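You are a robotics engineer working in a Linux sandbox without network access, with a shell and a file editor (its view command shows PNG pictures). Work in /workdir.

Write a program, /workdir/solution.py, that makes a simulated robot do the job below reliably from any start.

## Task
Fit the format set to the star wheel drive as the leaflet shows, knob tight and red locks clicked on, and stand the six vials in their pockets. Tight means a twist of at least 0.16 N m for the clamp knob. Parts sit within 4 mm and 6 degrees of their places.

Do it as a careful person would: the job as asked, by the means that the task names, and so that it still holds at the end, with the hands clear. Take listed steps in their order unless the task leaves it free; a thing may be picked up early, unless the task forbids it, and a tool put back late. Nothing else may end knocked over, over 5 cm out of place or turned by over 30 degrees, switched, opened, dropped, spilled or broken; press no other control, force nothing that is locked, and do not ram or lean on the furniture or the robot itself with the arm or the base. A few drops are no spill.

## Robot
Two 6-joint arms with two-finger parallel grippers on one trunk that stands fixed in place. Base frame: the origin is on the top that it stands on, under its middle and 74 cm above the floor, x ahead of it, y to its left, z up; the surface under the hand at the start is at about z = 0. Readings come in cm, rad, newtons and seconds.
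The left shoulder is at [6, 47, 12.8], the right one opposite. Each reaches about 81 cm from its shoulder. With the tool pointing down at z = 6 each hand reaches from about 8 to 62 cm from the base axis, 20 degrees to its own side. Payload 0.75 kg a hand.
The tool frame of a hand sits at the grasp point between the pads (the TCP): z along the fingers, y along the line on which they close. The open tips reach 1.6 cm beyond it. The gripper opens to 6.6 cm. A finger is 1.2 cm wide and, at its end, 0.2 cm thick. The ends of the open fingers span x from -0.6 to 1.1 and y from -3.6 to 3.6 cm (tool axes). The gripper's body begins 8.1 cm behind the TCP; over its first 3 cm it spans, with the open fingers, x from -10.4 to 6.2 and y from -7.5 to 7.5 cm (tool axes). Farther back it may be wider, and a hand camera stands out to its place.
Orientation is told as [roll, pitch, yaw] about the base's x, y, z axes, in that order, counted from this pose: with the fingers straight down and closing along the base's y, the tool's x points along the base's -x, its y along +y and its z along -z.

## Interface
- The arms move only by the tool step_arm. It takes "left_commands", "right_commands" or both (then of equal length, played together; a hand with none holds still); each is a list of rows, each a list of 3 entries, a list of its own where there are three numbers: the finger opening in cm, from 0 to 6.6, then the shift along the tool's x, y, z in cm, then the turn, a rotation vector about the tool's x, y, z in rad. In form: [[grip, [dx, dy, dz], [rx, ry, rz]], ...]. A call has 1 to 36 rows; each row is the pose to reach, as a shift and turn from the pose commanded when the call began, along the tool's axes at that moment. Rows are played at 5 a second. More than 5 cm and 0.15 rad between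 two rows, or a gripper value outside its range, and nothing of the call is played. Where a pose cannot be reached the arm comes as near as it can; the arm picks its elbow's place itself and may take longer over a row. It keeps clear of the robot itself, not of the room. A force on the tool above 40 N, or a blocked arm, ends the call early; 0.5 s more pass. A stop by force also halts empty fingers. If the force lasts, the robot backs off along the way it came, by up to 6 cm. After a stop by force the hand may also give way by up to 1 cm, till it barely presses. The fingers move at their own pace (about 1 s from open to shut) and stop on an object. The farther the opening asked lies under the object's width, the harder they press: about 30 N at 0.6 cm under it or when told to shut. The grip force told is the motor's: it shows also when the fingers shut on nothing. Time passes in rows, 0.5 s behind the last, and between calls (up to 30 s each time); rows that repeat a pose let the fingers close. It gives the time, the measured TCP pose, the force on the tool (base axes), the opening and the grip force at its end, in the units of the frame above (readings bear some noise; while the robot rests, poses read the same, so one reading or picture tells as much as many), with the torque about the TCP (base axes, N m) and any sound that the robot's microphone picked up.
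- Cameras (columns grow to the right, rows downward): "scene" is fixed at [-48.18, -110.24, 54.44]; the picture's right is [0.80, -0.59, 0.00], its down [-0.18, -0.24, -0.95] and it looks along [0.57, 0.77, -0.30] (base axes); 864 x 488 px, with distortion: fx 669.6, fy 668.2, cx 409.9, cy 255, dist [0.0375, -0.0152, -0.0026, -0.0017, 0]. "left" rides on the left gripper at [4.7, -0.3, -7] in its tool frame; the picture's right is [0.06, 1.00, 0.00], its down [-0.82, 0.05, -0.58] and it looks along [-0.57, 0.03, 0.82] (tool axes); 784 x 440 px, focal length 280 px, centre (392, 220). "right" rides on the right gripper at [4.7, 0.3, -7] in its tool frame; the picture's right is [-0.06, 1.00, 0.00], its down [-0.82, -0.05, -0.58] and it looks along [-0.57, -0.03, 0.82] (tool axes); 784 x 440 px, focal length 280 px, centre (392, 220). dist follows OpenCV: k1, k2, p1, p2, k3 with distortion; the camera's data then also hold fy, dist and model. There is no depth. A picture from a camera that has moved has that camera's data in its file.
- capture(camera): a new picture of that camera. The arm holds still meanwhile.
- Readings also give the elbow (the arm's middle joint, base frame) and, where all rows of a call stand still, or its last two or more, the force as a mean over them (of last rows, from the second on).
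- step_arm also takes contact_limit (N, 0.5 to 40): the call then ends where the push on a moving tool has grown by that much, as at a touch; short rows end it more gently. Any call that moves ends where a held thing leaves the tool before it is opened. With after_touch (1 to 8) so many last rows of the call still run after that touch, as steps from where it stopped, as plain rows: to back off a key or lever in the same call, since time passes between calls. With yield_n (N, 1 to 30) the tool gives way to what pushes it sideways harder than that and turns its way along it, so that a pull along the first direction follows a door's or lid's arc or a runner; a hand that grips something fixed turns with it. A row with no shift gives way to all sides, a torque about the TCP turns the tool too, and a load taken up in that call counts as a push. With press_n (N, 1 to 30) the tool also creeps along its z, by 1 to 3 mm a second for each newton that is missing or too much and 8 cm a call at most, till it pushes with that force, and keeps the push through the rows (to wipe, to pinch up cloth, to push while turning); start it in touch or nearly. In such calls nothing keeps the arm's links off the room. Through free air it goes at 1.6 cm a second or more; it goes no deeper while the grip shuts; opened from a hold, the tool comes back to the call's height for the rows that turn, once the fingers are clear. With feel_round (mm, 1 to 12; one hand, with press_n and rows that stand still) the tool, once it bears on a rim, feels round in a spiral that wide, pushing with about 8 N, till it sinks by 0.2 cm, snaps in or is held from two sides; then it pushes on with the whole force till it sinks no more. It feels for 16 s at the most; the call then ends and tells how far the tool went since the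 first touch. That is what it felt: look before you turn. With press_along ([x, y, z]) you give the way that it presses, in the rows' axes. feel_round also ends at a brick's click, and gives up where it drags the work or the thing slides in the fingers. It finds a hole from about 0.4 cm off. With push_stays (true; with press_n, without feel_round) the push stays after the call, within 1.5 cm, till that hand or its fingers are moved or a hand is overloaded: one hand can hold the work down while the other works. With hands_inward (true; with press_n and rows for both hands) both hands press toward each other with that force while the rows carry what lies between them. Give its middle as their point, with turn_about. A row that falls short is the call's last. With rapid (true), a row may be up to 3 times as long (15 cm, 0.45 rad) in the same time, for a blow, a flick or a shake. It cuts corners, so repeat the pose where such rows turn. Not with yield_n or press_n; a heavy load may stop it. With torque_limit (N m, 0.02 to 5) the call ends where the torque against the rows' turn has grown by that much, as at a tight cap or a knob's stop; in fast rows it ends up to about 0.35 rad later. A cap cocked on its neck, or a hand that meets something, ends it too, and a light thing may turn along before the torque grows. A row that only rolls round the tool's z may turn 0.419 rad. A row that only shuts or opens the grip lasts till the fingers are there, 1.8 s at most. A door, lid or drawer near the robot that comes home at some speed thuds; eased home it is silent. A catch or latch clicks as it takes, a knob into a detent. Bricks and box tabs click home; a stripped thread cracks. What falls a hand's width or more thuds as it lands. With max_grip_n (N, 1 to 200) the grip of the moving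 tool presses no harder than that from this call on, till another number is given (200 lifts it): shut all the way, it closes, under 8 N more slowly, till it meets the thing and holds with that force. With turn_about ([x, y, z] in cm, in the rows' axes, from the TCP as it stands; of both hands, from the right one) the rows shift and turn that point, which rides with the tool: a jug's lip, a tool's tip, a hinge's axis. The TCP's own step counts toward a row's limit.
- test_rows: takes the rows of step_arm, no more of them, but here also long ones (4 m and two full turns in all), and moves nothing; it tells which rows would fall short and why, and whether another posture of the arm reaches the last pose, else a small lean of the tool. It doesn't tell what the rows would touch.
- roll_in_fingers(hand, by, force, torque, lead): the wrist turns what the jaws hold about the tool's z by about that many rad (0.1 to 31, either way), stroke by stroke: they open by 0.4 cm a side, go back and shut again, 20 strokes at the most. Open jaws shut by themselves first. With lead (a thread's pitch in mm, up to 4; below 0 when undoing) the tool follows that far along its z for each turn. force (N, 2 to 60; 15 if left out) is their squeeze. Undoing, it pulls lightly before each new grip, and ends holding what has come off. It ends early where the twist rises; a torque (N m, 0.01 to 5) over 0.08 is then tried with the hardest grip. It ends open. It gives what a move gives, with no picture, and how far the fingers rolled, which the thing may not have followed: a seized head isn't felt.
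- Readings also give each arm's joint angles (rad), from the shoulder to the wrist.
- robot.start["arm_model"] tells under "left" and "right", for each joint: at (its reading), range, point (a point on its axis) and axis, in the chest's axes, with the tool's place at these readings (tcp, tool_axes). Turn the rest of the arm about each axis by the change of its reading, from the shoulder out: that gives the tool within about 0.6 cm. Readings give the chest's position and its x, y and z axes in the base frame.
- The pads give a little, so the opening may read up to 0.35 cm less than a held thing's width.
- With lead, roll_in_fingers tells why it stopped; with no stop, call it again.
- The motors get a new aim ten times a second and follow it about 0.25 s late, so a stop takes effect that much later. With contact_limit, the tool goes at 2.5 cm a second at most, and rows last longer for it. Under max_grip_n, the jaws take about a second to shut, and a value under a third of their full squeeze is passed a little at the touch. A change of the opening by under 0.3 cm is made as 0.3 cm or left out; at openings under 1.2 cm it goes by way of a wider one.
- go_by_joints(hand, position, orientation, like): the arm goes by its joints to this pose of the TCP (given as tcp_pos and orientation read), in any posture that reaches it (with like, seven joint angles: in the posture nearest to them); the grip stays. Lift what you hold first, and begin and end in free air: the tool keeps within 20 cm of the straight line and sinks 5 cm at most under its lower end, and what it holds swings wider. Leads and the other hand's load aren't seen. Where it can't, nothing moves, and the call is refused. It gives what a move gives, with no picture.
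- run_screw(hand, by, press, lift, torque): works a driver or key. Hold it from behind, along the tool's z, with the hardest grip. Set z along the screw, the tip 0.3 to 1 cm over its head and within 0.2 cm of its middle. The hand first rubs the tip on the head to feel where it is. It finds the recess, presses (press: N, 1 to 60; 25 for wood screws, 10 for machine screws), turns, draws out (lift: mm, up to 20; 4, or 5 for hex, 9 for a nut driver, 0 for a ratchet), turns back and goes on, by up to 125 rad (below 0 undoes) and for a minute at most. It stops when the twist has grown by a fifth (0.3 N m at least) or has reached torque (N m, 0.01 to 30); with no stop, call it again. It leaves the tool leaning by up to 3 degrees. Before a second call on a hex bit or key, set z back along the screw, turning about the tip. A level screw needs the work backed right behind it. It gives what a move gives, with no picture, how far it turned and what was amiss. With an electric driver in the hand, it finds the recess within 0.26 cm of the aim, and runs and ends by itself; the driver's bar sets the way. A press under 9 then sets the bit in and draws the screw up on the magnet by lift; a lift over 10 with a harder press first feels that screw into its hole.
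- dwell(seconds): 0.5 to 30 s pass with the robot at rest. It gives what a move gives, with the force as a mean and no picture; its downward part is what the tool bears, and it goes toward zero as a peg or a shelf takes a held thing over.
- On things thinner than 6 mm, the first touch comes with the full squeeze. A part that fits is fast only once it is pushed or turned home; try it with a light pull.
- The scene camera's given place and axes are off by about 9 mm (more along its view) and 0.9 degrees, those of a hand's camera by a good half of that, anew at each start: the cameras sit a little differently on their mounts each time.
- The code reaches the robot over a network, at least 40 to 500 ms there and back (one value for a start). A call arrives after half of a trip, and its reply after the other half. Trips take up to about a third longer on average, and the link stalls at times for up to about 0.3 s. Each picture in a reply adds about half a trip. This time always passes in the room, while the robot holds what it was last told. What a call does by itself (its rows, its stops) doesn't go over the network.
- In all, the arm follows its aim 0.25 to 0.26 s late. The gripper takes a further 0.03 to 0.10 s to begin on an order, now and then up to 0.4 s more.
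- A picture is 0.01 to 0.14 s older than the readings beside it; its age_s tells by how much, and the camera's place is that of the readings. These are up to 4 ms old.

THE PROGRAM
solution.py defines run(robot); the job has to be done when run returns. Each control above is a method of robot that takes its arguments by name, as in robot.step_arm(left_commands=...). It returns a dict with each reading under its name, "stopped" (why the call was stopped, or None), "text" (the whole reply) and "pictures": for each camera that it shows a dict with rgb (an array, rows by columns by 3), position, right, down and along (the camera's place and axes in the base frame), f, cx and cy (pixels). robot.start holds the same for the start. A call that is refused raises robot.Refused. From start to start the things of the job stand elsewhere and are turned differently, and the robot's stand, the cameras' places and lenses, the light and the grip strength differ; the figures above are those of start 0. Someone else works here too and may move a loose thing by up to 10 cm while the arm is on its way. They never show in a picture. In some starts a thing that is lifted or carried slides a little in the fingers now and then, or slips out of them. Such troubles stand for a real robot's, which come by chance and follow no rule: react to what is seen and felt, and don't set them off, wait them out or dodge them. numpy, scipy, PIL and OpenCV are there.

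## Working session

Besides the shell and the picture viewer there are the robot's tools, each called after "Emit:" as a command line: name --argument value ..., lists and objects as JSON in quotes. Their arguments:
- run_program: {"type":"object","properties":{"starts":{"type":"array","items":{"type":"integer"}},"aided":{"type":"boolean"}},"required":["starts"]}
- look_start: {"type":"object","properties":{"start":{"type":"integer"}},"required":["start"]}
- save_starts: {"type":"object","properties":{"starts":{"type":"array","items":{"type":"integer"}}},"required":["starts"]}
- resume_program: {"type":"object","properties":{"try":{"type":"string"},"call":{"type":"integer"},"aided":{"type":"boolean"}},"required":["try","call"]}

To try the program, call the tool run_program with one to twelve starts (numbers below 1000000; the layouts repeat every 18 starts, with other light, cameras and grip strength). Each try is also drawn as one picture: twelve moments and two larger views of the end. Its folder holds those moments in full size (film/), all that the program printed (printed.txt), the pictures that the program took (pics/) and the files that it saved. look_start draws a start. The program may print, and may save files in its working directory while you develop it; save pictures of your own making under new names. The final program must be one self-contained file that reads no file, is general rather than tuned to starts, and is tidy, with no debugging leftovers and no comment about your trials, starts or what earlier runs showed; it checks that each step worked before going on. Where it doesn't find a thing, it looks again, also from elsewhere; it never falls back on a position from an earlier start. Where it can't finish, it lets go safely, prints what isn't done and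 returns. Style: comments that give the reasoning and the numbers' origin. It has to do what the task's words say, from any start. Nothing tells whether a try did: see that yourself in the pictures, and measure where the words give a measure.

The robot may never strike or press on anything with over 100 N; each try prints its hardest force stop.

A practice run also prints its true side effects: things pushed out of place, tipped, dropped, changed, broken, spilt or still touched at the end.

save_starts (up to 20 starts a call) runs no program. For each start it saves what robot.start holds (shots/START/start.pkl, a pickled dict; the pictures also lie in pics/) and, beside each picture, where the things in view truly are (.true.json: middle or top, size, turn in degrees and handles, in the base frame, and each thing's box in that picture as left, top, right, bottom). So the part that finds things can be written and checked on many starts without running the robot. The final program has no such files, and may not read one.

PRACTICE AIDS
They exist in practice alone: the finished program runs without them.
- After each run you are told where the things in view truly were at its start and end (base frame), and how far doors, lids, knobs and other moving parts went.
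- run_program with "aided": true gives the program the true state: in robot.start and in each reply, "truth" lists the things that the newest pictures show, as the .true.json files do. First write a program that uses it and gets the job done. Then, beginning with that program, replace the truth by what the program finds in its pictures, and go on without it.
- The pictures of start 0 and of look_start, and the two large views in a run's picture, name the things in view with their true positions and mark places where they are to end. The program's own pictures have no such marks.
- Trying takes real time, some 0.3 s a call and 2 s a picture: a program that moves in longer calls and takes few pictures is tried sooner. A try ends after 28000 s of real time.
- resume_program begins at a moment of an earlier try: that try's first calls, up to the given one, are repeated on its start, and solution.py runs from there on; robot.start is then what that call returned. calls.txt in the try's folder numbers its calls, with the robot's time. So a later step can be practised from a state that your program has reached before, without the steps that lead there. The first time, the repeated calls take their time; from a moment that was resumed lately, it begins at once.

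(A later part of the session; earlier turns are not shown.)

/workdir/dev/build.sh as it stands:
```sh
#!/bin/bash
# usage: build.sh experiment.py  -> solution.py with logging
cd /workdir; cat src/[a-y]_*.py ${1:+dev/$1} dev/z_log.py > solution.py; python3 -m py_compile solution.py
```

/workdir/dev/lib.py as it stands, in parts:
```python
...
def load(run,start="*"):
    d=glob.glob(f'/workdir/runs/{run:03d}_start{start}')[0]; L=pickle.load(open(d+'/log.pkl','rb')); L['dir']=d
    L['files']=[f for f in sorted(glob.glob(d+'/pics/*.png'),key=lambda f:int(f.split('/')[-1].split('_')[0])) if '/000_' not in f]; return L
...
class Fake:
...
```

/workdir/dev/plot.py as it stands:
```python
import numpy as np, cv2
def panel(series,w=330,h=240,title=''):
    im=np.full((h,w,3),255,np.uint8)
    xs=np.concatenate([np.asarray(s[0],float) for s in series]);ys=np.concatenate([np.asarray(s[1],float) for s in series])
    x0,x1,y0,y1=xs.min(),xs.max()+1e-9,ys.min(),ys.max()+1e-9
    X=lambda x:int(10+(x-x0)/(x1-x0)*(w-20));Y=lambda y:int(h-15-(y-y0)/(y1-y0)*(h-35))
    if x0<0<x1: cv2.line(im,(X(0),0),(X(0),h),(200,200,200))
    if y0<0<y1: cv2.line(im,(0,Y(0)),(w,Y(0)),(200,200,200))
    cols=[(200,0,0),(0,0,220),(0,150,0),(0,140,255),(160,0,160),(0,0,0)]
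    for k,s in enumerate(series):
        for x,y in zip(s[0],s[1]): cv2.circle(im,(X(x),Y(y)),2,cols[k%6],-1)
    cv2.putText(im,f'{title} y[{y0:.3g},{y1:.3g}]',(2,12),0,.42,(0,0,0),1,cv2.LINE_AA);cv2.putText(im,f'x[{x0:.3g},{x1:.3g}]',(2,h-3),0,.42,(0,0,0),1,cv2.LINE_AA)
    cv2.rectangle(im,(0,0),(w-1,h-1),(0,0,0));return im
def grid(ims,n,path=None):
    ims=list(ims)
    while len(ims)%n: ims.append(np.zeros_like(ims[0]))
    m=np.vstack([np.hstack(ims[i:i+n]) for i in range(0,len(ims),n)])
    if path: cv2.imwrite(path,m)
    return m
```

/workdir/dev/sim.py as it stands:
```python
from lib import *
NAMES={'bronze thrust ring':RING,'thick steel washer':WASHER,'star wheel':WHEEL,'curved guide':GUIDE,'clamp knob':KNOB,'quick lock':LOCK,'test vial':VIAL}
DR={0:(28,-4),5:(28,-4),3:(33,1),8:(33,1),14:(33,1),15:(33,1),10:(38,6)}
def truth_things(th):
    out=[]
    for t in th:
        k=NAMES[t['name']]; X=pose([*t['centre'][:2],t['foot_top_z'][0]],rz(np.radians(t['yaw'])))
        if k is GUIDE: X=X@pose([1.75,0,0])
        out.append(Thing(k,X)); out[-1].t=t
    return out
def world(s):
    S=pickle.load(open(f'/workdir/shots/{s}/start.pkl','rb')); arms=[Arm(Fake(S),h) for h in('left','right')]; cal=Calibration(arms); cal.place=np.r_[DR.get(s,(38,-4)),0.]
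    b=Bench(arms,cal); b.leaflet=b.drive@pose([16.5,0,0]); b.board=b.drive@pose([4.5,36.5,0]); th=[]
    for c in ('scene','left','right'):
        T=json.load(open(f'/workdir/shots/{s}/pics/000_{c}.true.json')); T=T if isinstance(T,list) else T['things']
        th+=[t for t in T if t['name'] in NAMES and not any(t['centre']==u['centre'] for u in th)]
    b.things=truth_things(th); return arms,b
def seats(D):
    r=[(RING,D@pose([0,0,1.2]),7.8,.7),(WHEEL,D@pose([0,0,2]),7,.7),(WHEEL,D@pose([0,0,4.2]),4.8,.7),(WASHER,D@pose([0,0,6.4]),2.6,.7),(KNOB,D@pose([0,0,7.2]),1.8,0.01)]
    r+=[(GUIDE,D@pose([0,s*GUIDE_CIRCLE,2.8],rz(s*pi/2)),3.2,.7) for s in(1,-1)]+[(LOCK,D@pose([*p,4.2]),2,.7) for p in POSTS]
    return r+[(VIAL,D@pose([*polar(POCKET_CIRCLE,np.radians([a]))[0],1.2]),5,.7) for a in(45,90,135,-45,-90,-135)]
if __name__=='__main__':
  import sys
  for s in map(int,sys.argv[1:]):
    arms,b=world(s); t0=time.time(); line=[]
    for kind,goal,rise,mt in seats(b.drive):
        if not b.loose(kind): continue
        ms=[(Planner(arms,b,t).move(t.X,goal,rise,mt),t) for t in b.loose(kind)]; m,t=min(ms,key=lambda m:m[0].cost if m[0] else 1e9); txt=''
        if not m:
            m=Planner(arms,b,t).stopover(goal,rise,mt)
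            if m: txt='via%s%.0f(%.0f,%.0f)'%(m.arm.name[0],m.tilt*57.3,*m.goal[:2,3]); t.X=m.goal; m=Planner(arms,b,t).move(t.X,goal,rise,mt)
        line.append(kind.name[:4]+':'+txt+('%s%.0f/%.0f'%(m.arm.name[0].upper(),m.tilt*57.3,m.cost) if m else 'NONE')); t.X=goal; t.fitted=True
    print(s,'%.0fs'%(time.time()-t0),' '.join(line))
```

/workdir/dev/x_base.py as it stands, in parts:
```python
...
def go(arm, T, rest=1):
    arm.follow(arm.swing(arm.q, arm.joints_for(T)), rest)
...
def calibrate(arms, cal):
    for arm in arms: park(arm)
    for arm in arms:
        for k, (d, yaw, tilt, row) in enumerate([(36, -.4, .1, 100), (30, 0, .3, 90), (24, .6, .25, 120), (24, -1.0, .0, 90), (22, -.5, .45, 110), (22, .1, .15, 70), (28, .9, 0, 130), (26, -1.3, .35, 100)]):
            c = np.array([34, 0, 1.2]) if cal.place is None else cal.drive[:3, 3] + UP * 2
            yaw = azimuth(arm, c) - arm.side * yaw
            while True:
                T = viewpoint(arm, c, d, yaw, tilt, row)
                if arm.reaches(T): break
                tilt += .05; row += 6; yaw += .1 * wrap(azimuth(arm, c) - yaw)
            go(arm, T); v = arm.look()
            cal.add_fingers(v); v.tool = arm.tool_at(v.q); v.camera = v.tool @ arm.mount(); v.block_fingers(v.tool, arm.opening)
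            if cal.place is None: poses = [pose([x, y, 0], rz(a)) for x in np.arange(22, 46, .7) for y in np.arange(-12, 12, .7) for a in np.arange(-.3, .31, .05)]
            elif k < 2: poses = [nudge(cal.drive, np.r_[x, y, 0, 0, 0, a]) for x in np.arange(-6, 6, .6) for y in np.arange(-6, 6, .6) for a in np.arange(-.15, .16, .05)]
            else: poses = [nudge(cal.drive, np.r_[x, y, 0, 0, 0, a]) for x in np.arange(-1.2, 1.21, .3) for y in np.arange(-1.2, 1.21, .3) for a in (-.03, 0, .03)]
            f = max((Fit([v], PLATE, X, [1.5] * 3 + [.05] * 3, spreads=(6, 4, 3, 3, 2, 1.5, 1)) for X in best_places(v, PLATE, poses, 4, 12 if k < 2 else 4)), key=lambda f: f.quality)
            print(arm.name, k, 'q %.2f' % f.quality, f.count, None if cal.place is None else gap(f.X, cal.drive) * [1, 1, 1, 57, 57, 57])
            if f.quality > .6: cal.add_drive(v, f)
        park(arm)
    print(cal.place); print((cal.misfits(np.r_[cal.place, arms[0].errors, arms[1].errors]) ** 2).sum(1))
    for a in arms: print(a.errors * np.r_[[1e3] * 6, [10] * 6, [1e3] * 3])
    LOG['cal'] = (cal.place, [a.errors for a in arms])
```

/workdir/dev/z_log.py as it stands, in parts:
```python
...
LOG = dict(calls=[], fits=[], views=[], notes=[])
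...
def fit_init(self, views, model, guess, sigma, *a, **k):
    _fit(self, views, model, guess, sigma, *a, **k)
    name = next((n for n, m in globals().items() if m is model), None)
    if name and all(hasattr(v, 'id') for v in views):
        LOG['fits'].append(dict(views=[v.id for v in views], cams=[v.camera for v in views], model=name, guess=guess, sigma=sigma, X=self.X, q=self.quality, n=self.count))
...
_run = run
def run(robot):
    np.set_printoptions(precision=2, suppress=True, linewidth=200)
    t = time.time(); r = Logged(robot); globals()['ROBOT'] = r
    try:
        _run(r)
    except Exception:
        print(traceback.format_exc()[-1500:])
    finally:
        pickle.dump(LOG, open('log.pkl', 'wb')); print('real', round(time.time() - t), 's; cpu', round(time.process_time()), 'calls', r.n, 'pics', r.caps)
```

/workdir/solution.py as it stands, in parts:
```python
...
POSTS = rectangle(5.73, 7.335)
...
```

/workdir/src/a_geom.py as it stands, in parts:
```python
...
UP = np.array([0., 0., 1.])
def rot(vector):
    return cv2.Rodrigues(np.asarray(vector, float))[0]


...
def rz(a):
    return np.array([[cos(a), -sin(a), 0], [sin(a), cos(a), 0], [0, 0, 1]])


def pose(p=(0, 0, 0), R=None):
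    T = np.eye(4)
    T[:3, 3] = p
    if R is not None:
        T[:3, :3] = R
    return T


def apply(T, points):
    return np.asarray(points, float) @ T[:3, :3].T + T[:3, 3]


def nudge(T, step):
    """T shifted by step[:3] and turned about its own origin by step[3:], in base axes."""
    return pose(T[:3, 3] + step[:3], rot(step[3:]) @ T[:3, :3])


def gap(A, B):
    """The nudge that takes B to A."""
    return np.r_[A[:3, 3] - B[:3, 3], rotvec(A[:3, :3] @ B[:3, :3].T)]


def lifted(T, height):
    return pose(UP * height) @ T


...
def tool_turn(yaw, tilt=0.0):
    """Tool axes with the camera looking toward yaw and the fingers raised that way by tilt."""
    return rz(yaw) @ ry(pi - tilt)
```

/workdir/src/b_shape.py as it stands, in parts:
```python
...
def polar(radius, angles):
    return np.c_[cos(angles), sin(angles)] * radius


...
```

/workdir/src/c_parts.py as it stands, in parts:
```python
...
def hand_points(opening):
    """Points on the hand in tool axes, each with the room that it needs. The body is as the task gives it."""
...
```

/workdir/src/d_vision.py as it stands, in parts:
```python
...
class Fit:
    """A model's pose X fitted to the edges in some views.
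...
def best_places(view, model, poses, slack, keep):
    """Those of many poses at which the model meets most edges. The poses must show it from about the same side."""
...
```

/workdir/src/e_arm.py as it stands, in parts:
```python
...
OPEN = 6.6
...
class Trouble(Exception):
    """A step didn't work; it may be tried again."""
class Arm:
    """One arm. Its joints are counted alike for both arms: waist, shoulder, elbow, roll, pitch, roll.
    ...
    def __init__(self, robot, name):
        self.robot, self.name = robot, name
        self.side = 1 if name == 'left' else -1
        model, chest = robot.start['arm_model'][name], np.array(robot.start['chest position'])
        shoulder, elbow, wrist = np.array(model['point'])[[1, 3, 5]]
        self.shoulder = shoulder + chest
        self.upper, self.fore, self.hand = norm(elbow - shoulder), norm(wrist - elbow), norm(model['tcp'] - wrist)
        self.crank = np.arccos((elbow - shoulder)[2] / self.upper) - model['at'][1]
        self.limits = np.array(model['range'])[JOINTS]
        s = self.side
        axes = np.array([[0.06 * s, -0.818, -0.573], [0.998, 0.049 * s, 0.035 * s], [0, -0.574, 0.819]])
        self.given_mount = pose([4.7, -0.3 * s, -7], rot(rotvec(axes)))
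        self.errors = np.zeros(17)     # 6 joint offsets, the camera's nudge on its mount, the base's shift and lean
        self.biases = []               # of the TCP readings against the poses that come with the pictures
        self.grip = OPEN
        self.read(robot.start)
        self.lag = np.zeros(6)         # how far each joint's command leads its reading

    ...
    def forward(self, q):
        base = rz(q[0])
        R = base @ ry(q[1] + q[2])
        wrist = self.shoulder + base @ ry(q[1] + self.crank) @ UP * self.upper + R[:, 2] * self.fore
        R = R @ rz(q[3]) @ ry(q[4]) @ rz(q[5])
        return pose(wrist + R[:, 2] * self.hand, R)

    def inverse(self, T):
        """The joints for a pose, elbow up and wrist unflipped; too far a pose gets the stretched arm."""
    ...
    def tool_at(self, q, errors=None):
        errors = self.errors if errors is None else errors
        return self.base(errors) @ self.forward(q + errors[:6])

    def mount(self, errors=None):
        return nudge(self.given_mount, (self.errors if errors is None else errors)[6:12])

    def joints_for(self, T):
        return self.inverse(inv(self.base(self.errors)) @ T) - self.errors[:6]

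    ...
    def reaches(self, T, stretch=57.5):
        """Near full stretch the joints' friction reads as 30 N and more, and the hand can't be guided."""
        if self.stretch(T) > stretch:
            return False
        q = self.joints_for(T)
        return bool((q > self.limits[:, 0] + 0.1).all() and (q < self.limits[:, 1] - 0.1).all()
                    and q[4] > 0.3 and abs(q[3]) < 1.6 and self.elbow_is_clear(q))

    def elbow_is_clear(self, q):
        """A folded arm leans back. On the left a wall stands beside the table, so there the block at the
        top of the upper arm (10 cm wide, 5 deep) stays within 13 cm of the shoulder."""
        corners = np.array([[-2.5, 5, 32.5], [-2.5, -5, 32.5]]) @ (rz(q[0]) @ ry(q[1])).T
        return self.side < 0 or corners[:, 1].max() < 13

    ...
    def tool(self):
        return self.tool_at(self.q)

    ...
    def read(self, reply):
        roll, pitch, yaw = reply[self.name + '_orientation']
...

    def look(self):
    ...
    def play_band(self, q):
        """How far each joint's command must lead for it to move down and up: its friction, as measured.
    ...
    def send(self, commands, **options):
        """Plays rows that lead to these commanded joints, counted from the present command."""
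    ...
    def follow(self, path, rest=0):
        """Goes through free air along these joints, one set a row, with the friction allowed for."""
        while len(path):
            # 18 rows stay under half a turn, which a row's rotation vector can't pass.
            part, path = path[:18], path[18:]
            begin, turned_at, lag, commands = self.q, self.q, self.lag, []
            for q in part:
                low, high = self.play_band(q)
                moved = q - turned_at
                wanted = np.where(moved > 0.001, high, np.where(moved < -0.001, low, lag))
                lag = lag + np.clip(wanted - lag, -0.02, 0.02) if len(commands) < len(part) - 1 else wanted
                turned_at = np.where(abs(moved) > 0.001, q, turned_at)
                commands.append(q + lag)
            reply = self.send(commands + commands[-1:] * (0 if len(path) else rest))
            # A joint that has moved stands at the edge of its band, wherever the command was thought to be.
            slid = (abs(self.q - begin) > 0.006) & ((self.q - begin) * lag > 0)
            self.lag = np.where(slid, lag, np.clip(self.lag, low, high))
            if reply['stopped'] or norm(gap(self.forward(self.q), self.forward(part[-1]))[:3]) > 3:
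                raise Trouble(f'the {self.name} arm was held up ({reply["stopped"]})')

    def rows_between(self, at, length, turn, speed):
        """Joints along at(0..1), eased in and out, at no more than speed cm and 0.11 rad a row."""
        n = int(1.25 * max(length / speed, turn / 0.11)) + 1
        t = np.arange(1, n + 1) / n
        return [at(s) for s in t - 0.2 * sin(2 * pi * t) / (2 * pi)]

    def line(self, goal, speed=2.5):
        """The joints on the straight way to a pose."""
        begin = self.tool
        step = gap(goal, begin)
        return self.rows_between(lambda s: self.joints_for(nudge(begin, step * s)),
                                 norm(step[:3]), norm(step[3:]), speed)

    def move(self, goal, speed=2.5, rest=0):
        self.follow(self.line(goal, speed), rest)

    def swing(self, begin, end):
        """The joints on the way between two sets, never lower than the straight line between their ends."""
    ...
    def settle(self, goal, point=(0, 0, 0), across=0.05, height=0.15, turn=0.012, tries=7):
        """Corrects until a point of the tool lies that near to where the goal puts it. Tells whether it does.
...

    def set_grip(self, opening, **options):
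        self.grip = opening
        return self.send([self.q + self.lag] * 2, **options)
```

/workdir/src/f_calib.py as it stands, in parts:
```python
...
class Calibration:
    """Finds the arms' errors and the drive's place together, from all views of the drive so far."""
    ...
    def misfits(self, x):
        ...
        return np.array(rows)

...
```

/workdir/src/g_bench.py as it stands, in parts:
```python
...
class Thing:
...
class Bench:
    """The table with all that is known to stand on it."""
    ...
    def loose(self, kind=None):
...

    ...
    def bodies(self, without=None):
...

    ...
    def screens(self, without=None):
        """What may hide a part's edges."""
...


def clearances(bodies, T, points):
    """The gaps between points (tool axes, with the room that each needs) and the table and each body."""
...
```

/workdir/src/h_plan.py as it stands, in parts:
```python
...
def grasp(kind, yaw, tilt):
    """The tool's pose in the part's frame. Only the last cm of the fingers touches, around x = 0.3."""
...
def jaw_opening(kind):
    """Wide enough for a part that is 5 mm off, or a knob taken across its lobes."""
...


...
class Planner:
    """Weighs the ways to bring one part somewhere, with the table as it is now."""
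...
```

```bash
cd /workdir/src; python3 - <<'EOF'
s=open('e_arm.py').read()
s=s.replace("""        self.grip = OPEN
""","""        self.grip = OPEN
        self.load, self.hold = None, None      # the thing in the fingers, and its pose in tool axes
""")
s=s.replace("""            # 18 rows stay under half a turn, which a row's rotation vector can't pass.
            part, path = path[:18], path[18:]
""","""            # A call has 36 rows at most, and a row's rotation vector can't pass half a turn.
            turns = [norm(gap(self.forward(q), self.reading)[3:]) for q in path[:34]]
            n = next((k for k, turn in enumerate(turns) if turn > 2.8), len(turns))
            part, path = path[:n], path[n:]
""")
s=s.replace("""at no more than speed cm and 0.11 rad a row.\"\"\"
        n = int(1.25 * max(length / speed, turn / 0.11)) + 1""","""at no more than speed cm and 0.12 rad a row.\"\"\"
        n = int(1.2 * max(length / speed, turn / 0.12)) + 1""")
s=s.replace("""    def line(self, goal, speed=2.5):
        \"\"\"The joints on the straight way to a pose.\"\"\"
        begin = self.tool
""","""    def line(self, begin, goal, speed=2.5):
        \"\"\"The joints on the straight way between two poses.\"\"\"
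""")
s=s.replace("self.follow(self.line(goal, speed), rest)","self.follow(self.line(self.tool, goal, speed), rest)")
s=s.replace("""    def set_grip(self, opening, **options):
        self.grip = opening
        return self.send([self.q + self.lag] * 2, **options)
""","""    def set_grip(self, opening, **options):
        self.grip = opening
        return self.send([self.q + self.lag], **options)

    def press(self, force, rows=3, **options):
        \"\"\"Pushes straight down. The robot moves the command itself, so its lead is known only roughly afterward.\"\"\"
        down = self.reading[:3, :3].T @ -UP
        reply = self.send([self.q + self.lag] * rows, press_n=force, press_along=down.tolist(), **options)
        self.lag = np.clip(self.lag, *self.play_band(self.q))
        return reply
""")
open('e_arm.py','w').write(s)
EOF
cat > i_travel.py <<'EOF'
# ---------------------------------------------------------------- getting about

SAFE_HEIGHT = 11.5   # a cm over the fitted knob, the highest thing but the leaflet


def carried_points(arm):
    """The points of the hand and of what it holds."""
    points = hand_points(round(min(max(arm.opening, arm.grip), OPEN), 1))
    if arm.load:
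        skin = apply(arm.hold, arm.load.kind.skin)
        points = np.vstack([points, np.c_[skin, np.zeros(len(skin))]])
    return points


def aloft(arm, T, floor, radius=np.inf):
    """T raised until all that the hand carries is above floor, and drawn in to radius from the waist.

    Where the arm couldn't hold the tool like that, it is tipped about the TCP.
    """
    out = (T[:3, 3] - arm.shoulder) * [1, 1, 0]
    pull = out * min(radius / norm(out) - 1, 0)
    points = carried_points(arm)[:, :3]
    for tip in sorted(np.arange(-0.8, 0.81, 0.1), key=abs):
        U = nudge(T, np.r_[pull, tip * np.cross(out, UP) / norm(out)])
        U = lifted(U, max(floor - apply(U, points)[:, 2].min(), 0))
        if arm.reaches(U, 58.8):
            return U
    return None


def way_to(arm, bodies, goal, rise=0.0):
    """Joints for a clear way to goal: rise cm straight up, then over everything, and down. None if there is none."""
    points = carried_points(arm)
    begin = lifted(arm.tool, rise)
    up = arm.line(arm.tool, begin) + [arm.joints_for(begin)] if rise else []

    def is_clear(path, room):
        return all(arm.elbow_is_clear(q, 1.0) and clearances(bodies, arm.tool_at(q), points).min() > room for q in path)

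    step = gap(goal, begin)
    if norm(step[:2]) < 6 and norm(step[3:]) < 0.6 and is_clear(arm.line(begin, goal, 1.0)[:-1], 0.3):
        return up + arm.line(begin, goal)
    for floor, radius in [(SAFE_HEIGHT + extra, r) for extra in (0, 6, 12) for r in (np.inf, 50, 42, 33)]:
        stops = [aloft(arm, begin, floor), aloft(arm, begin, floor, radius), aloft(arm, goal, floor, radius), aloft(arm, goal, floor)]
        if any(T is None for T in stops):
            continue
        joints = [arm.joints_for(T) for T in stops]
        over = [q for a, b in zip(joints, joints[1:]) if norm(a - b) > 0.001 for q in arm.swing(a, b)]
        climb, descent = arm.line(begin, stops[0], 3.0), arm.line(stops[3], goal, 3.0)
        if is_clear(over, 0.8) and is_clear(climb + descent, 0):
            return up + climb + over + descent
    return None


def viewpoint(arm, target, distance, yaw, tilt, row=110):
    """The tool's pose for a picture that shows target in that row of its middle column."""
    R = tool_turn(yaw, tilt)
    ray = R @ arm.mount()[:3, :3] @ np.array([0, (row - 220) / 280, 1])
    return pose(np.asarray(target) - ray / norm(ray) * distance - R @ arm.mount()[:3, 3], R)


EOF
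python3 - <<'EOF'
s=open('/workdir/src/e_arm.py').read()
s=s.replace("def elbow_is_clear(self, q):","def elbow_is_clear(self, q, slack=0.0):").replace("corners[:, 1].max() < 13","corners[:, 1].max() < 13 + slack")
open('/workdir/src/e_arm.py','w').write(s)
s=open('/workdir/dev/x_base.py').read()
s=s[s.index('def go('):]
s=s.replace("""            print(arm.name, k, 'q %.2f' % f.quality, f.count, None if cal.place is None else gap(f.X, cal.drive) * [1, 1, 1, 57, 57, 57])\n""","")
s=s.replace("""    print(cal.place); print((cal.misfits(np.r_[cal.place, arms[0].errors, arms[1].errors]) ** 2).sum(1))
    for a in arms: print(a.errors * np.r_[[1e3] * 6, [10] * 6, [1e3] * 3])
""","    print(cal.place, len(cal.sightings))\n")
s+='''
NAMES={'bronze thrust ring':RING,'thick steel washer':WASHER,'star wheel':WHEEL,'curved guide':GUIDE,'clamp knob':KNOB,'quick lock':LOCK,'test vial':VIAL}
def truth_things(th):
    out=[]
    for t in th:
        if t['name'] not in NAMES: continue
        k=NAMES[t['name']]; X=pose([*t['centre'][:2],t['foot_top_z'][0]],rz(np.radians(t['yaw'])))
        if k is GUIDE: X=X@pose([1.75,0,0])
        out.append(Thing(k,X))
    return out
def seats(D):
    r=[(RING,D@pose([0,0,1.2]),5.9,8.5),(WHEEL,D@pose([0,0,2]),5.9,8.5),(WHEEL,D@pose([0,0,4.2]),5.9,8.5),(WASHER,D@pose([0,0,6.4]),8.5,8.5),(KNOB,D@pose([0,0,7.2]),8.5,8.5)]
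    r+=[(GUIDE,D@pose([0,s*GUIDE_CIRCLE,2.8],rz(s*pi/2)),5.38,5.38) for s in(1,-1)]+[(LOCK,D@pose([*p,4.2]),5.38,5.38) for p in POSTS]
    return r+[(VIAL,D@pose([*polar(POCKET_CIRCLE,np.radians([a]))[0],1.2]),5,5) for a in(45,90,135,-45,-90,-135)]
MM = np.array([10, 10, 10, 57.3, 57.3, 57.3])
def extra(reply):
    return ' | '.join(l for l in reply['text'].split('\\n') if not l.startswith(('time_s', 'left_', 'right_', 'chest', 'left joints allow', 'right joints allow', 'truth')))
class X:
    def __init__(s, robot):
        s.robot = robot; s.arms = [Arm(robot, 'left'), Arm(robot, 'right')]; s.cal = Calibration(s.arms); s.active = None
        s.bench = Bench(s.arms, s.cal)
    def begin(s):
        calibrate(s.arms, s.cal); b = s.bench; b.leaflet = b.drive @ pose([16.5, 0, 0]); b.board = b.drive @ pose([4.5, 36.5, 0])
        b.things = truth_things(s.robot.start['truth'])
    def travel(s, arm, goal, rise=0.0):
        if s.active not in (None, arm):
            o = s.active; s.active = None; s.travel(o, pose(o.shoulder + [26, 0, 13], tool_turn(0)))
        s.active = arm
        path = way_to(arm, s.bench.bodies(arm.load), goal, rise)
        if path is None: raise Trouble('no way')
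        arm.follow(path, 1)
    def take(s, t, m):
        arm, kind = m.arm, t.kind; G = grasp(kind, m.yaw, m.tilt); arm.grip = OPEN
        s.travel(arm, lifted(t.X @ G, 6)); v = arm.look(); rng = np.arange(-1.5, 1.51, .2)
        poses = [nudge(t.X, np.r_[x, y, 0, 0, 0, a]) for x in rng for y in rng for a in ((-.04, 0, .04) if kind in (WHEEL, GUIDE) else np.arange(-.5, .55, .1) if kind is KNOB else (0,))]
        f = max((Fit([v], kind.model, P, [.5, .5, .1, .005, .005, .1 if kind.period else .001], s.bench.screens(t)) for P in best_places(v, kind.model, poses, 3, 4)), key=lambda f: f.quality)
        print(' seen q %.2f' % f.quality, f.count, gap(f.X, t.X) * MM); t.X = f.X; T = t.X @ G
        arm.grip = jaw_opening(kind); arm.move(lifted(T, .1), 1.5, 1); e0 = gap(arm.tool, T) * MM; n = s.robot.n
        ok = arm.settle(T, (0, 0, 1.2), across=.12, height=.12, turn=.02, tries=3); print(' down', e0, ok, s.robot.n - n, gap(arm.tool, T) * MM)
        before = arm.tool; r = arm.set_grip(0); print(' shut', arm.opening, r[arm.name + '_grip_force'], gap(arm.tool, before) * MM, extra(r))
        arm.load, arm.hold = t, inv(arm.tool) @ t.X
    def check_hold(s, arm):
        v = arm.look(); t = arm.load
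        f = Fit([v], t.kind.model, v.tool @ arm.hold, [.2, .1, .2, .02, .1, .03 if t.kind.period else .001], axes=v.tool[:3, :3])
        H = inv(v.tool) @ f.X; print(' hold q %.2f' % f.quality, f.count, gap(H, arm.hold) * MM, 'y %.2f' % apply(H, UP * t.kind.hold)[1], 'open', arm.opening); arm.hold = H
    def state(s, arm, goal, r, tag):
        print(' ', tag, 't', r['time_s'], gap(arm.tool @ arm.hold, goal) * MM, 'F', np.array(r[arm.name + '_ft_force']), 'open', arm.opening, extra(r))
'''
open('/workdir/dev/x_base.py','w').write(s)
open('/workdir/dev/x_ins.py','w').write(s+'''
def run(robot):
    s = X(robot); s.begin(); b = s.bench
    for kind, goal, entry, clear in seats(b.drive)[:4]:
        rise = clear + .8 - goal[2, 3]
        m, t = min([(Planner(s.arms, b, t).move(t.X, goal, rise, .7), t) for t in b.loose(kind)], key=lambda m: m[0].cost if m[0] else 1e9)
        arm = m.arm; print(kind.name, arm.name, 'tilt %.0f' % (m.tilt * 57.3)); s.take(t, m); goal = m.goal
        s.travel(arm, lifted(goal, rise) @ inv(arm.hold), 4); s.check_hold(arm)
        for off in ([0, 0], [.15, 0], [0, 0]):
            T = pose([*off, entry + .3 - goal[2, 3]]) @ goal @ inv(arm.hold); arm.move(T, 1.5, 1); e0 = gap(arm.tool @ arm.hold, T @ arm.hold) * MM; n = robot.n
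            ok = arm.settle(T, arm.hold[:3, 3], across=.04, height=.25, turn=.01, tries=3); print(' hover', off, e0, ok, robot.n - n, gap(arm.tool @ arm.hold, T @ arm.hold) * MM)
            for k in range(3):
                r = arm.press(10, feel_round=4); s.state(arm, goal, r, 'feel')
                if (arm.tool @ arm.hold)[2, 3] < goal[2, 3] + .25: break
            s.check_hold(arm)
            if off is not None and len(LOG['notes']) % 3 < 2:
                arm.move(lifted(arm.tool, clear + .8 - (arm.tool @ arm.hold)[2, 3]), 1.0, 1); s.check_hold(arm)
            LOG['notes'].append(0)
        arm.set_grip(jaw_opening(kind)); arm.load = None; t.X = goal; t.fitted = True
        arm.move(lifted(arm.tool, rise), 2, 1); arm.look()
''')
EOF
cd ../dev; sed -i "s|name = next((n for n, m in globals().items() if m is model), None)|name = next((n for n, m in globals().items() if m is model or (isinstance(m, Kind) and m.model is model)), None)|" z_log.py; ./build.sh x_ins.py
```

```text
(no output)
```

Emit:
run_program --starts '[2]' --aided true

```text
start 2: the program ran to its end; ended at 365 s after 136 calls; force stops 1, the hardest at 40 N; side effects: none; picture: runs/008_start2/film.png
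truly, at the start (base frame, cm): bronze thrust ring middle [43.2, 42.1, 0.4], turned -165.0 degrees; thick steel washer middle [27.2, 38.7, 0.4], turned -161.0 degrees; star wheel middle [19.5, 14.0, 1.1], turned -90.0 degrees; star wheel middle [47.2, 18.5, 1.1], turned -110.0 degrees; curved guide middle [35.3, -22.2, 0.7], turned -99.0 degrees; curved guide middle [38.0, -30.2, 0.7], turned -90.0 degrees; test vial middle [17.7, -25.7, 3.9], turned 82.0 degrees; test vial middle [52.1, -49.2, 3.9], turned -69.0 degrees; test vial middle [53.5, -40.8, 3.9], turned -94.0 degrees; test vial middle [38.3, -44.6, 3.9], turned -137.0 degrees; test vial middle [16.0, -32.8, 3.9], turned -154.0 degrees; test vial middle [54.0, -29.5, 3.9], turned -113.0 degrees; clamp knob middle [56.9, 37.9, 1.6], turned 157.0 degrees; quick lock middle [51.6, -0.7, 1.1], turned -47.0 degrees; quick lock middle [50.0, 6.7, 1.1], turned -44.0 degrees; quick lock middle [18.4, -16.8, 1.1], turned 162.0 degrees
truly, at the end (base frame, cm): thick steel washer middle [27.2, 38.7, 0.4], turned -161.0 degrees; star wheel middle [38.0, -4.0, 5.3], turned -90.0 degrees; star wheel middle [38.0, -4.0, 3.1], turned -90.0 degrees; curved guide middle [35.3, -22.2, 0.7], turned -99.0 degrees; curved guide middle [38.0, -30.2, 0.7], turned -90.0 degrees; test vial middle [17.7, -25.7, 3.9], turned 82.0 degrees; test vial middle [52.1, -49.2, 3.9], turned -69.0 degrees; test vial middle [53.5, -40.8, 3.9], turned -94.0 degrees; test vial middle [38.3, -44.6, 3.9], turned -137.0 degrees; test vial middle [16.0, -32.8, 3.9], turned -154.0 degrees; test vial middle [54.0, -29.5, 3.9], turned -113.0 degrees; clamp knob middle [56.9, 37.9, 1.6], turned 157.0 degrees; quick lock middle [51.6, -0.7, 1.1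], turned -47.0 degrees; quick lock middle [50.0, 6.7, 1.1], turned -44.0 degrees; quick lock middle [18.4, -16.8, 1.1], turned 162.0 degrees; quick lock middle [59.5, -30.5, 1.1], turned -149.0 degrees
55 163 [ 1.56 -0.02 -0.58  0.45  2.    1.51] y -0.01 open 4.12
star wheel right tilt 20
 seen q 0.64 178 [-3.04 -1.89  1.17  0.01  0.03  0.17]
 down [ 0.98 -0.44  0.74 -0.11 -0.06 -0.07] True 0 [ 0.98 -0.44  0.74 -0.11 -0.06 -0.07]
 shut 4.12 21.0 [-0.14  0.21 -1.27  0.08 -0.13 -0.02] stops so far: 1, the hardest at 40 N
 hold q 0.58 138 [-1.1  -0.93 -0.03  0.05 -0.16 -0.03] y -0.00 open 4.12
 hover [0, 0] [-0.66  0.2  -0.89 -0.03  0.12  0.24] False 3 [-0.37 -0.22 -1.43 -0.02  0.34  0.2 ]
  feel t 325.3 [-0.07  0.62  1.15  1.66 -0.62  1.65] F [ -8.8 -13.5  12.2] open 4.12 the right tool went since the first touch: [-0.04, -0.05, -0.02] | stops so far: 1, the hardest at 40 N
 hold q 0.54 138 [ 0.61 -0.03 -0.54  0.07  2.18  0.34] y -0.00 open 4.12
 hold q 0.36 137 [-1.28  0.16 -0.19 -0.29 -4.37  0.87] y -0.00 open 4.12
 hover [0.15, 0] [-3.39  1.46  4.77  0.44  0.08  0.39] False 3 [ 0.69  0.76  1.56  0.26 -0.15  0.08]
   [call 125 step_arm stopped: stopped in row 3 (right hand): it sank and bears again, or is held from two sides; the commanded pose is now the measured one ]
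  feel t 336.1 [-0.02 -0.97  1.61 -0.18  0.15  0.51] F [2.7 1.6 2.8] open 4.12 the right tool went since the first touch: [-0.23, -0.16, -2.01] | stops so far: 1, the hardest at 40 N | stopped in row 3 (right hand): it sank and bears again, or is held from two sides; the commanded pose is now the measured one
 hold q 0.56 141 [-1.04 -0.03  0.8   0.72 -0.05  1.98] y -0.00 open 4.12
 hold q 0.62 140 [-0.56 -0.02  0.23  0.26 -1.29 -0.03] y 0.00 open 4.12
 hover [0, 0] [-0.84  1.34  5.01  0.66 -0.36  0.26] False 3 [-0.31 -0.4  -3.16 -0.34  0.16  0.21]
  feel t 362.4 [ 0.56  1.16  1.08  4.08 -0.69  1.79] F [-2.1  5.7 18.5] open 4.12 the right tool went since the first touch: [0.02, -0.11, -0.02] | stops so far: 1, the hardest at 40 N
 hold q 0.53 143 [ 1.46 -0.1  -0.45  0.57  4.33  1.55] y -0.01 open 4.12
Traceback (most recent call last):
  File "solution.py", line 1156, in run
    _run(r)
    ~~~~^^^
  File "solution.py", line 1119, in run
    arm.move(lifted(arm.tool, rise), 2, 1); arm.look()
    ~~~~~~~~^^^^^^^^^^^^^^^^^^^^^^^^^^^^^^
  File "solution.py", line 642, in move
    self.follow(self.line(self.tool, goal, speed), rest)
    ~~~~~~~~~~~^^^^^^^^^^^^^^^^^^^^^^^^^^^^^^^^^^^^^^^^^
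  File "solution.py", line 627, in follow
    raise Trouble(f'the {self.name} arm was held up ({reply["stopped"]})')
<run_path>.Trouble: the right arm was held up (None)

real 274 s; cpu 10 calls 136 pics 39
```

```bash
cd /workdir; head -62 runs/008_start2/printed.txt | sed 's/; the commanded pose is now the measured one//g; s/| stops so far[^|]*//; s/| stopped in row.*//' | cut -c1-230
```

```text
[37.77 -4.12  0.01] 16
bronze ring left tilt 20
 seen q 0.87 109 [-5.37 -0.52 -0.12  0.06  0.06  0.  ]
 down [-0.45 -0.35  2.06  0.01  0.06 -0.02] False 3 [ 1.9   0.44  1.11 -0.08 -0.6   0.37]
 shut 4.32 21.1 [-2.28 -0.73  0.24 -0.15  0.29  0.11] 
 hold q 0.79 90 [-0.13 -0.45 -1.26 -0.23  0.5   0.  ] y -0.01 open 4.32
 hover [0, 0] [-0.43  1.08 -3.7   0.16  0.14 -0.2 ] False 3 [ 1.09  0.41  0.85  0.2  -0.23  0.04]
   [call 50 step_arm stopped: stopped in row 3 (left hand): it sank and bears again, or is held from two sides ]
  feel t 112.3 [ 0.99 -2.57  1.07 -1.95 -1.76 -0.07] F [ 4.4 -5.8  2.9] open 4.0 the left tool went since the first touch: [-0.14, 0.01, -4.19] 
 hold q 0.47 83 [ 0.82 -0.1  -5.51 -1.63  1.08  0.  ] y -0.03 open 4.0
 hold q 0.81 83 [ 0.44  0.14 -1.18 -0.31  1.47  0.  ] y -0.02 open 4.0
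 hover [0.15, 0] [-0.03 -0.32  2.68 -0.23 -0.01  0.13] False 3 [-0.61  0.18 -1.81 -0.29  0.08  0.1 ]
   [call 58 step_arm stopped: stopped in row 3 (left hand): the force on the tool passed its limit at 40 N (the readings are from after the stop) ]
  feel t 135.4 [ 0.94 -0.1   7.36 -0.91 -0.58 -0.73] F [  6.5 -10.6   3.9] open 4.0 the left tool went since the first touch: [-0.02, 0.02, -0.01] 
  feel t 152.8 [ 0.15 -0.13  7.   -3.13 -3.21  3.4 ] F [ 13.7 -11.3  10.7] open 4.0 the left tool went since the first touch: [-0.11, 0.09, -0.03] 
  feel t 169.7 [-1.46  0.48  6.74 -3.06 -4.12  7.25] F [ 3.1  3.6 12.2] open 4.0 the left tool went since the first touch: [-0.17, 0.05, -0.02] 
 hold q 0.50 79 [-0.75 -0.04  0.09  0.26  4.4   0.  ] y -0.02 open 4.0
 hold q 0.75 77 [-2.51 -0.03  1.98  1.46  1.67 -0.  ] y -0.01 open 4.0
 hover [0, 0] [-5.88 -2.78  1.66 -0.15  0.37 -0.36] False 3 [ 1.36 -0.08 -1.08  0.06 -0.23  0.43]
   [call 68 step_arm stopped: stopped in row 3 (left hand): it sank and bears again, or is held from two sides ]
  feel t 181.9 [ 0.64  0.24  6.54 -0.41 -0.66  0.67] F [ 4.2 -7.5  4.2] open 4.0 the left tool went since the first touch: [-0.04, 0.0, -4.22] 
  feel t 199.4 [-1.76  0.65  6.59 -3.4  -2.48  0.6 ] F [ 15.5 -12.3   9.5] open 4.0 the left tool went since the first touch: [-0.29, 0.17, 0.0] 
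  feel t 216.2 [-1.47  1.79  6.91 -3.17 -2.32  0.64] F [ 10.1 -18.6   6.4] open 4.0 the left tool went since the first touch: [0.06, 0.06, 0.0] 
 hold q 0.59 76 [-0.28 -0.12  0.03  0.19  4.66 -0.  ] y -0.03 open 4.0
star wheel left tilt 20
 seen q 0.74 188 [-3.68 -0.26  0.59  0.07 -0.21  0.53]
 down [-1.17  0.18  0.71  0.08  0.22 -0.36] True 1 [ 0.27  0.22 -0.91 -0.13 -0.16  0.87]
 shut 4.12 21.2 [ 0.01 -0.5   0.08 -0.1  -0.03  0.23] stops so far: 1, the hardest at 40 N
 hold q 0.64 161 [-1.2   0.21  0.3  -0.37 -0.06 -0.34] y -0.01 open 4.12
 hover [0, 0] [-0.81  0.73 -2.19  0.24 -0.05  0.06] False 3 [-0.89 -1.01  0.62  0.02  0.07 -0.04]
   [call 86 step_arm stopped: stopped in row 3 (left hand): it sank and bears again, or is held from two sides ]
  feel t 251.2 [-1.03  0.73  0.62  0.56  1.02  0.98] F [  7.8 -13.    6.4] open 4.12 the left tool went since the first touch: [-0.08, 0.38, -4.21] 
 hold q 0.56 164 [-1.21  0.06 -0.05  0.17 -1.51  0.96] y -0.01 open 4.12
 hold q 0.64 165 [-0.91 -0.02  0.51  0.1  -2.55  0.07] y -0.01 open 4.12
 hover [0.15, 0] [ 0.59 -0.33  5.07 -0.44 -0.15 -0.21] True 1 [-0.25  0.23 -0.92 -0.22  0.05  0.2 ]
   [call 92 step_arm stopped: stopped in row 3 (left hand): it sank and bears again, or is held from two sides ]
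  feel t 260.6 [ 0.56 -0.59  0.64 -0.44 -0.14  0.15] F [ 4.4 -6.3  4.1] open 4.12 the left tool went since the first touch: [-0.03, 0.02, -3.91] 
 hold q 0.56 164 [ 0.39 -0.01 -0.43 -0.05  0.57  0.17] y -0.01 open 4.12
 hold q 0.64 164 [-0.52  0.03  0.26  0.02 -1.35 -0.03] y -0.01 open 4.12
 hover [0, 0] [ 0.64  0.5   3.51 -0.16 -0.21  0.28] True 3 [-0.05  0.08  1.42 -0.02 -0.22 -0.2 ]
   [call 100 step_arm stopped: stopped in row 3 (left hand): it sank and bears again, or is held from two sides ]
  feel t 275.1 [ 1.07 -1.49  0.7  -1.61 -1.19  1.48] F [ 3.7 -7.1  3.7] open 4.12 the left tool went since the first touch: [0.05, -0.07, -1.2] 
 hold q 0.55 163 [ 1.56 -0.02 -0.58  0.45  2.    1.51] y -0.01 open 4.12
star wheel right tilt 20
 seen q 0.64 178 [-3.04 -1.89  1.17  0.01  0.03  0.17]
 down [ 0.98 -0.44  0.74 -0.11 -0.06 -0.07] True 0 [ 0.98 -0.44  0.74 -0.11 -0.06 -0.07]
 shut 4.12 21.0 [-0.14  0.21 -1.27  0.08 -0.13 -0.02] stops so far: 1, the hardest at 40 N
 hold q 0.58 138 [-1.1  -0.93 -0.03  0.05 -0.16 -0.03] y -0.00 open 4.12
 hover [0, 0] [-0.66  0.2  -0.89 -0.03  0.12  0.24] False 3 [-0.37 -0.22 -1.43 -0.02  0.34  0.2 ]
  feel t 325.3 [-0.07  0.62  1.15  1.66 -0.62  1.65] F [ -8.8 -13.5  12.2] open 4.12 the right tool went since the first touch: [-0.04, -0.05, -0.02] 
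 hold q 0.54 138 [ 0.61 -0.03 -0.54  0.07  2.18  0.34] y -0.00 open 4.12
 hold q 0.36 137 [-1.28  0.16 -0.19 -0.29 -4.37  0.87] y -0.00 open 4.12
 hover [0.15, 0] [-3.39  1.46  4.77  0.44  0.08  0.39] False 3 [ 0.69  0.76  1.56  0.26 -0.15  0.08]
   [call 125 step_arm stopped: stopped in row 3 (right hand): it sank and bears again, or is held from two sides ]
  feel t 336.1 [-0.02 -0.97  1.61 -0.18  0.15  0.51] F [2.7 1.6 2.8] open 4.12 the right tool went since the first touch: [-0.23, -0.16, -2.01] 
 hold q 0.56 141 [-1.04 -0.03  0.8   0.72 -0.05  1.98] y -0.00 open 4.12
 hold q 0.62 140 [-0.56 -0.02  0.23  0.26 -1.29 -0.03] y 0.00 open 4.12
 hover [0, 0] [-0.84  1.34  5.01  0.66 -0.36  0.26] False 3 [-0.31 -0.4  -3.16 -0.34  0.16  0.21]
  feel t 362.4 [ 0.56  1.16  1.08  4.08 -0.69  1.79] F [-2.1  5.7 18.5] open 4.12 the right tool went since the first touch: [0.02, -0.11, -0.02] 
 hold q 0.53 143 [ 1.46 -0.1  -0.45  0.57  4.33  1.55] y -0.01 open 4.12
Traceback (most recent call last):
  File "solution.py", line 1156, in run
```

View /workdir/runs/008_start2/film.png

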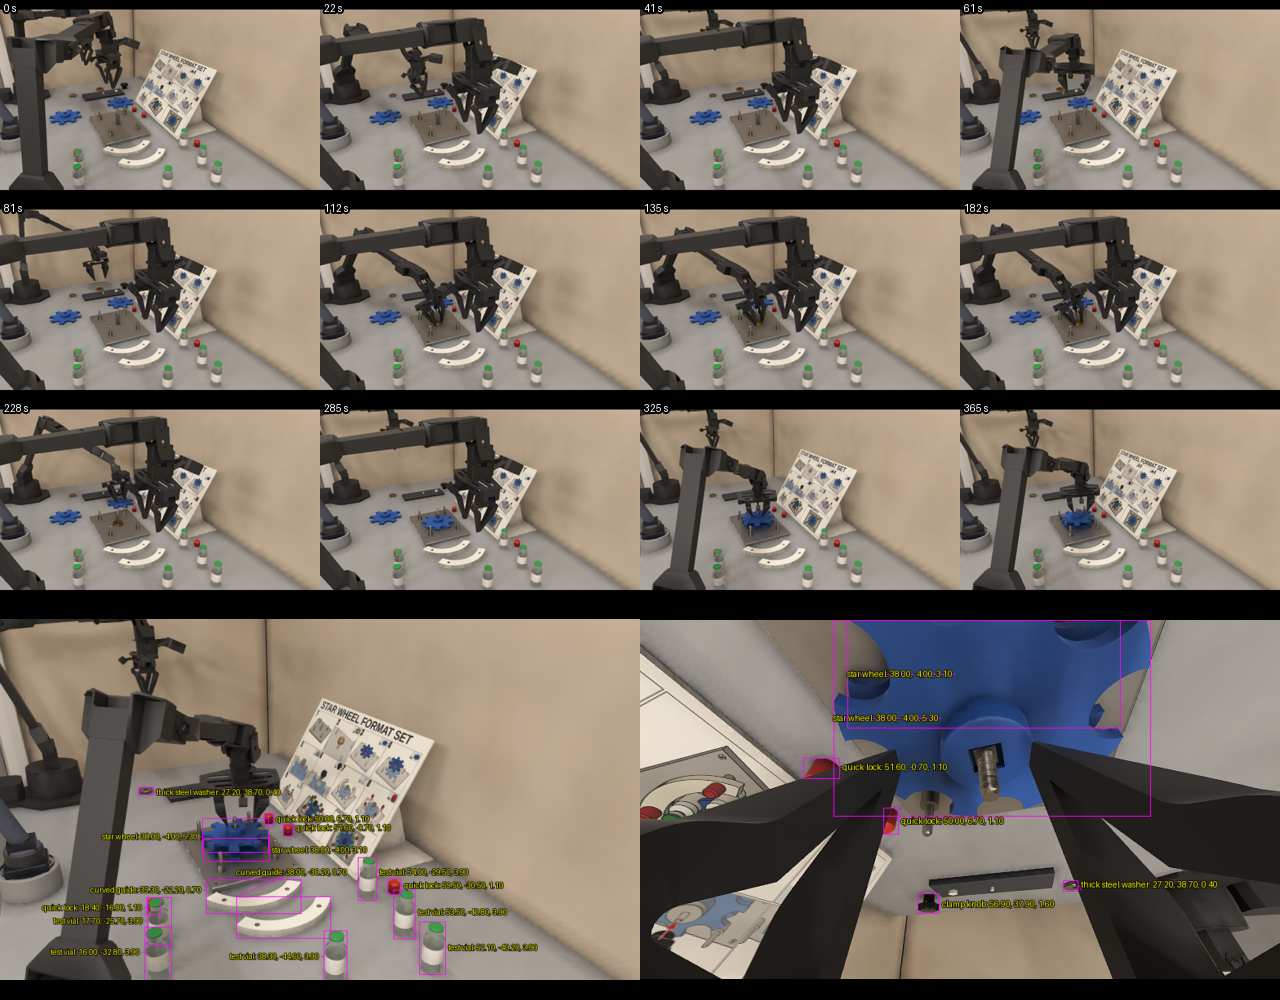

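```bash
cd /workdir/dev; cat > an10.py <<'EOF'
from lib import *
np.set_printoptions(precision=1,suppress=True,linewidth=200,formatter={'float':lambda x:'%6.1f'%x})
L=load(8); arms={h:Arm(Fake(L['start']),h) for h in('left','right')}; C={h:a.forward(a.q) for h,a in arms.items()}
for i,(name,k,r) in enumerate(L['calls']):
    if name!='step_arm': continue
    h='left' if 'left_commands' in k else 'right'; a=arms[h]; row=k[h+'_commands'][-1]; q0=a.q.copy(); c0=a.inverse(C[h]); C[h]=C[h]@pose(row[1],rot(row[2])); a.read(r)
    if r['stopped']: C[h]=a.forward(a.q)
    c=a.inverse(C[h])
    if 38<i+1<58 or 79<i+1<101: print(i+1,'%2d'%len(k[h+'_commands']),'P' if 'press_n' in k else ' ','dc',np.clip((c-c0)*1e3,-999,999),'dq',np.clip((a.q-q0)*1e3,-999,999),'lag',(c-a.q)*1e3)
EOF
python3 an10.py
```

```text
39  6   dc [  -7.6  101.8   94.7  -57.1 -176.0   94.3] dq [  -5.6   99.6   93.4  -58.9 -171.9   93.9] lag [  -3.1    8.1    3.3   21.1   -6.2  -12.4]
40  2   dc [  -2.1    0.0    7.9   -2.4  -16.9    3.0] dq [  -1.2   -1.0    4.4   -1.9   -9.4    1.2] lag [  -4.0    9.2    6.8   20.6  -13.8  -10.7]
41  2   dc [   7.6    5.8  -19.0   -1.2   10.4    3.6] dq [   0.2    4.3   -7.3    4.4    7.3   -2.0] lag [   3.5   10.7   -4.9   14.9  -10.7   -5.1]
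42  2   dc [   1.1    0.2   22.2   -4.4  -16.4    3.7] dq [   3.9   -0.9    4.9  -12.4  -12.6    8.8] lag [   0.7   11.8   12.3   22.9  -14.5  -10.3]
43  1   dc [   0.0   -0.0    0.0   -0.0   -0.0    0.0] dq [  -0.5   -4.1    5.7   -1.6    3.2   -2.7] lag [   1.2   15.9    6.7   24.6  -17.7   -7.6]
44 30   dc [-999.0  442.5 -999.0  466.4  311.7 -999.0] dq [-999.0  454.9 -999.0  494.5  302.4 -999.0] lag [  -1.4    3.6   12.4   -3.6   -8.4   -0.7]
46  3   dc [  13.3  -20.0   83.4  -31.9 -107.2   23.6] dq [   8.6    0.5   80.2  -28.3 -107.8   20.8] lag [   3.2  -16.9   15.6   -7.2   -7.7    2.1]
47  2   dc [  -0.9   -0.1  -27.2    8.5   17.0  -13.4] dq [  -0.5    0.5  -12.0    6.7   13.7   -7.8] lag [   2.8  -17.5    0.4   -5.5   -4.4   -3.5]
48  2   dc [  -0.6    0.0   -0.0  -10.0  -12.0   10.1] dq [   0.4   -0.2   -3.0  -11.4   -2.1    3.1] lag [   1.8  -17.3    3.4   -4.1  -14.3    3.6]
49  2   dc [  -0.9    0.0   -0.0   13.2   10.0   -0.9] dq [  -0.9   -0.5    0.6   13.3    0.4   -2.7] lag [   1.8  -16.8    2.8   -4.2   -4.6    5.4]
50  3 P dc [  -6.2   47.0  126.5    7.9 -200.9   -8.2] dq [  -4.5   30.3  129.3    3.8 -205.5   -2.8] lag [   0.0    0.0    0.0   -0.0   -0.0   -0.0]
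52 11   dc [   0.8  -74.9 -124.5    0.0  199.4    0.2] dq [  -0.3  -47.2 -110.6    3.7  193.0   -3.1] lag [   1.1  -27.7  -13.9   -3.6    6.3    3.3]
54  2   dc [  20.6   44.6   50.7  -65.0  -81.6   52.0] dq [  20.6    2.9   33.1  -65.9  -71.9   49.6] lag [   1.1   14.0    3.7   -2.7   -3.3    5.7]
55  2   dc [  -0.1   -0.0    7.8    7.0   -9.0    2.4] dq [   0.6    0.3   14.7   -3.9  -16.6   12.5] lag [   0.4   13.7   -3.2    8.2    4.3   -4.5]
56  2   dc [  -0.6    0.2  -23.3    4.3   15.7  -17.3] dq [  -0.1    0.0  -14.1   11.6   15.5  -19.6] lag [  -0.1   13.9  -12.4    0.9    4.5   -2.3]
57  2   dc [  -0.8   -0.0   22.6  -12.2  -15.2   16.8] dq [  -0.2    0.9   12.5  -11.0  -13.3    9.8] lag [  -0.7   13.0   -2.3   -0.3    2.5    4.8]
80 18   dc [-499.4  260.8 -753.3  313.7  364.2 -999.0] dq [-513.6  184.6 -632.6  371.7  306.0 -999.0] lag [ -11.7   96.2 -210.7    9.2  141.8    3.7]
82  4   dc [  12.4   -3.0  105.9  -26.4 -100.7   14.1] dq [   4.3   14.9   65.4  -18.4  -83.1    7.5] lag [  -3.7   78.3 -170.2    1.2  124.1   10.3]
83  2   dc [   1.7    4.5  -30.4   -3.8   14.5    3.1] dq [   1.7    0.4   -1.0   -5.7    0.4    2.7] lag [  -3.7   82.5 -199.6    3.2  138.3   10.7]
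84  2   dc [   0.2    1.3   -8.5    5.3    4.4    2.0] dq [   1.9    1.7  -10.2    3.6    8.6    2.7] lag [  -5.4   82.0 -197.9    4.9  134.1   10.0]
85  2   dc [  -5.8   -0.1    0.2   -5.7   -0.9   -8.6] dq [  -3.6    0.1   -1.8   -2.5   -0.5   -3.0] lag [  -7.5   81.8 -195.9    1.7  133.7    4.3]
86  3 P dc [  10.1  -37.3  254.4   -6.6 -220.1  -17.8] dq [   2.5   44.6   58.5   -5.0  -86.4  -13.5] lag [   0.0    0.0    0.0    0.0   -0.0    0.0]
88 10   dc [   1.1  -51.4 -150.8    2.4  202.2  -11.4] dq [   1.2  -22.4 -134.5   -0.2  194.9   -6.7] lag [  -0.1  -29.0  -16.3    2.6    7.3   -4.7]
90  2   dc [  -1.2   74.9  -42.4   11.1   21.2    9.2] dq [   0.5   28.9  -43.8    7.8   22.4    6.8] lag [  -1.8   17.1  -14.9    6.0    6.1   -2.2]
91  2   dc [  -1.7    7.4   17.8    3.3   -9.4  -13.6] dq [  -1.2    3.6   12.4    1.6  -11.0   -8.7] lag [  -2.3   20.9   -9.5    7.7    7.7   -7.2]
92  3 P dc [  -0.2    6.3   97.3   -6.8 -127.6    6.5] dq [  -2.5   27.2   87.8    0.9 -119.9   -0.7] lag [   0.0   -0.0    0.0    0.0   -0.0   -0.0]
94 10   dc [   0.8  -53.0 -167.8    0.7  208.7   -2.2] dq [   0.7  -22.2 -151.3   -0.7  199.5    1.7] lag [   0.1  -30.8  -16.5    1.4    9.1   -3.9]
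96  3   dc [  -1.0   47.6   49.2    1.8  -54.2   -2.5] dq [  -0.6    2.8   32.8    4.9  -44.3   -7.7] lag [  -0.4   14.0   -0.0   -1.7   -0.7    1.3]
97  2   dc [  -0.5    6.3   -0.6   -5.8   -1.5   12.7] dq [  -0.2   13.2   -3.8   -2.0    1.6    4.2] lag [  -0.6    7.2    3.2   -5.5   -3.8    9.9]
98  2   dc [  -0.1  -45.6    2.1   -1.1   -2.1    0.8] dq [   0.5   -0.2   -0.3   -3.6    0.3    5.7] lag [  -1.2  -38.2    5.6   -3.0   -6.2    5.0]
99  2   dc [  -0.6   -6.1    2.5    5.8   -2.5   -7.7] dq [  -1.5  -10.0    5.3    5.1   -4.1   -2.4] lag [  -0.2  -34.4    2.7   -2.3   -4.6   -0.4]
100  3 P dc [  -3.0   43.5  131.2   12.3 -171.0  -35.2] dq [  -3.2    9.1  133.9    9.9 -175.6  -35.6] lag [   0.0    0.0    0.0    0.0   -0.0   -0.0]
```

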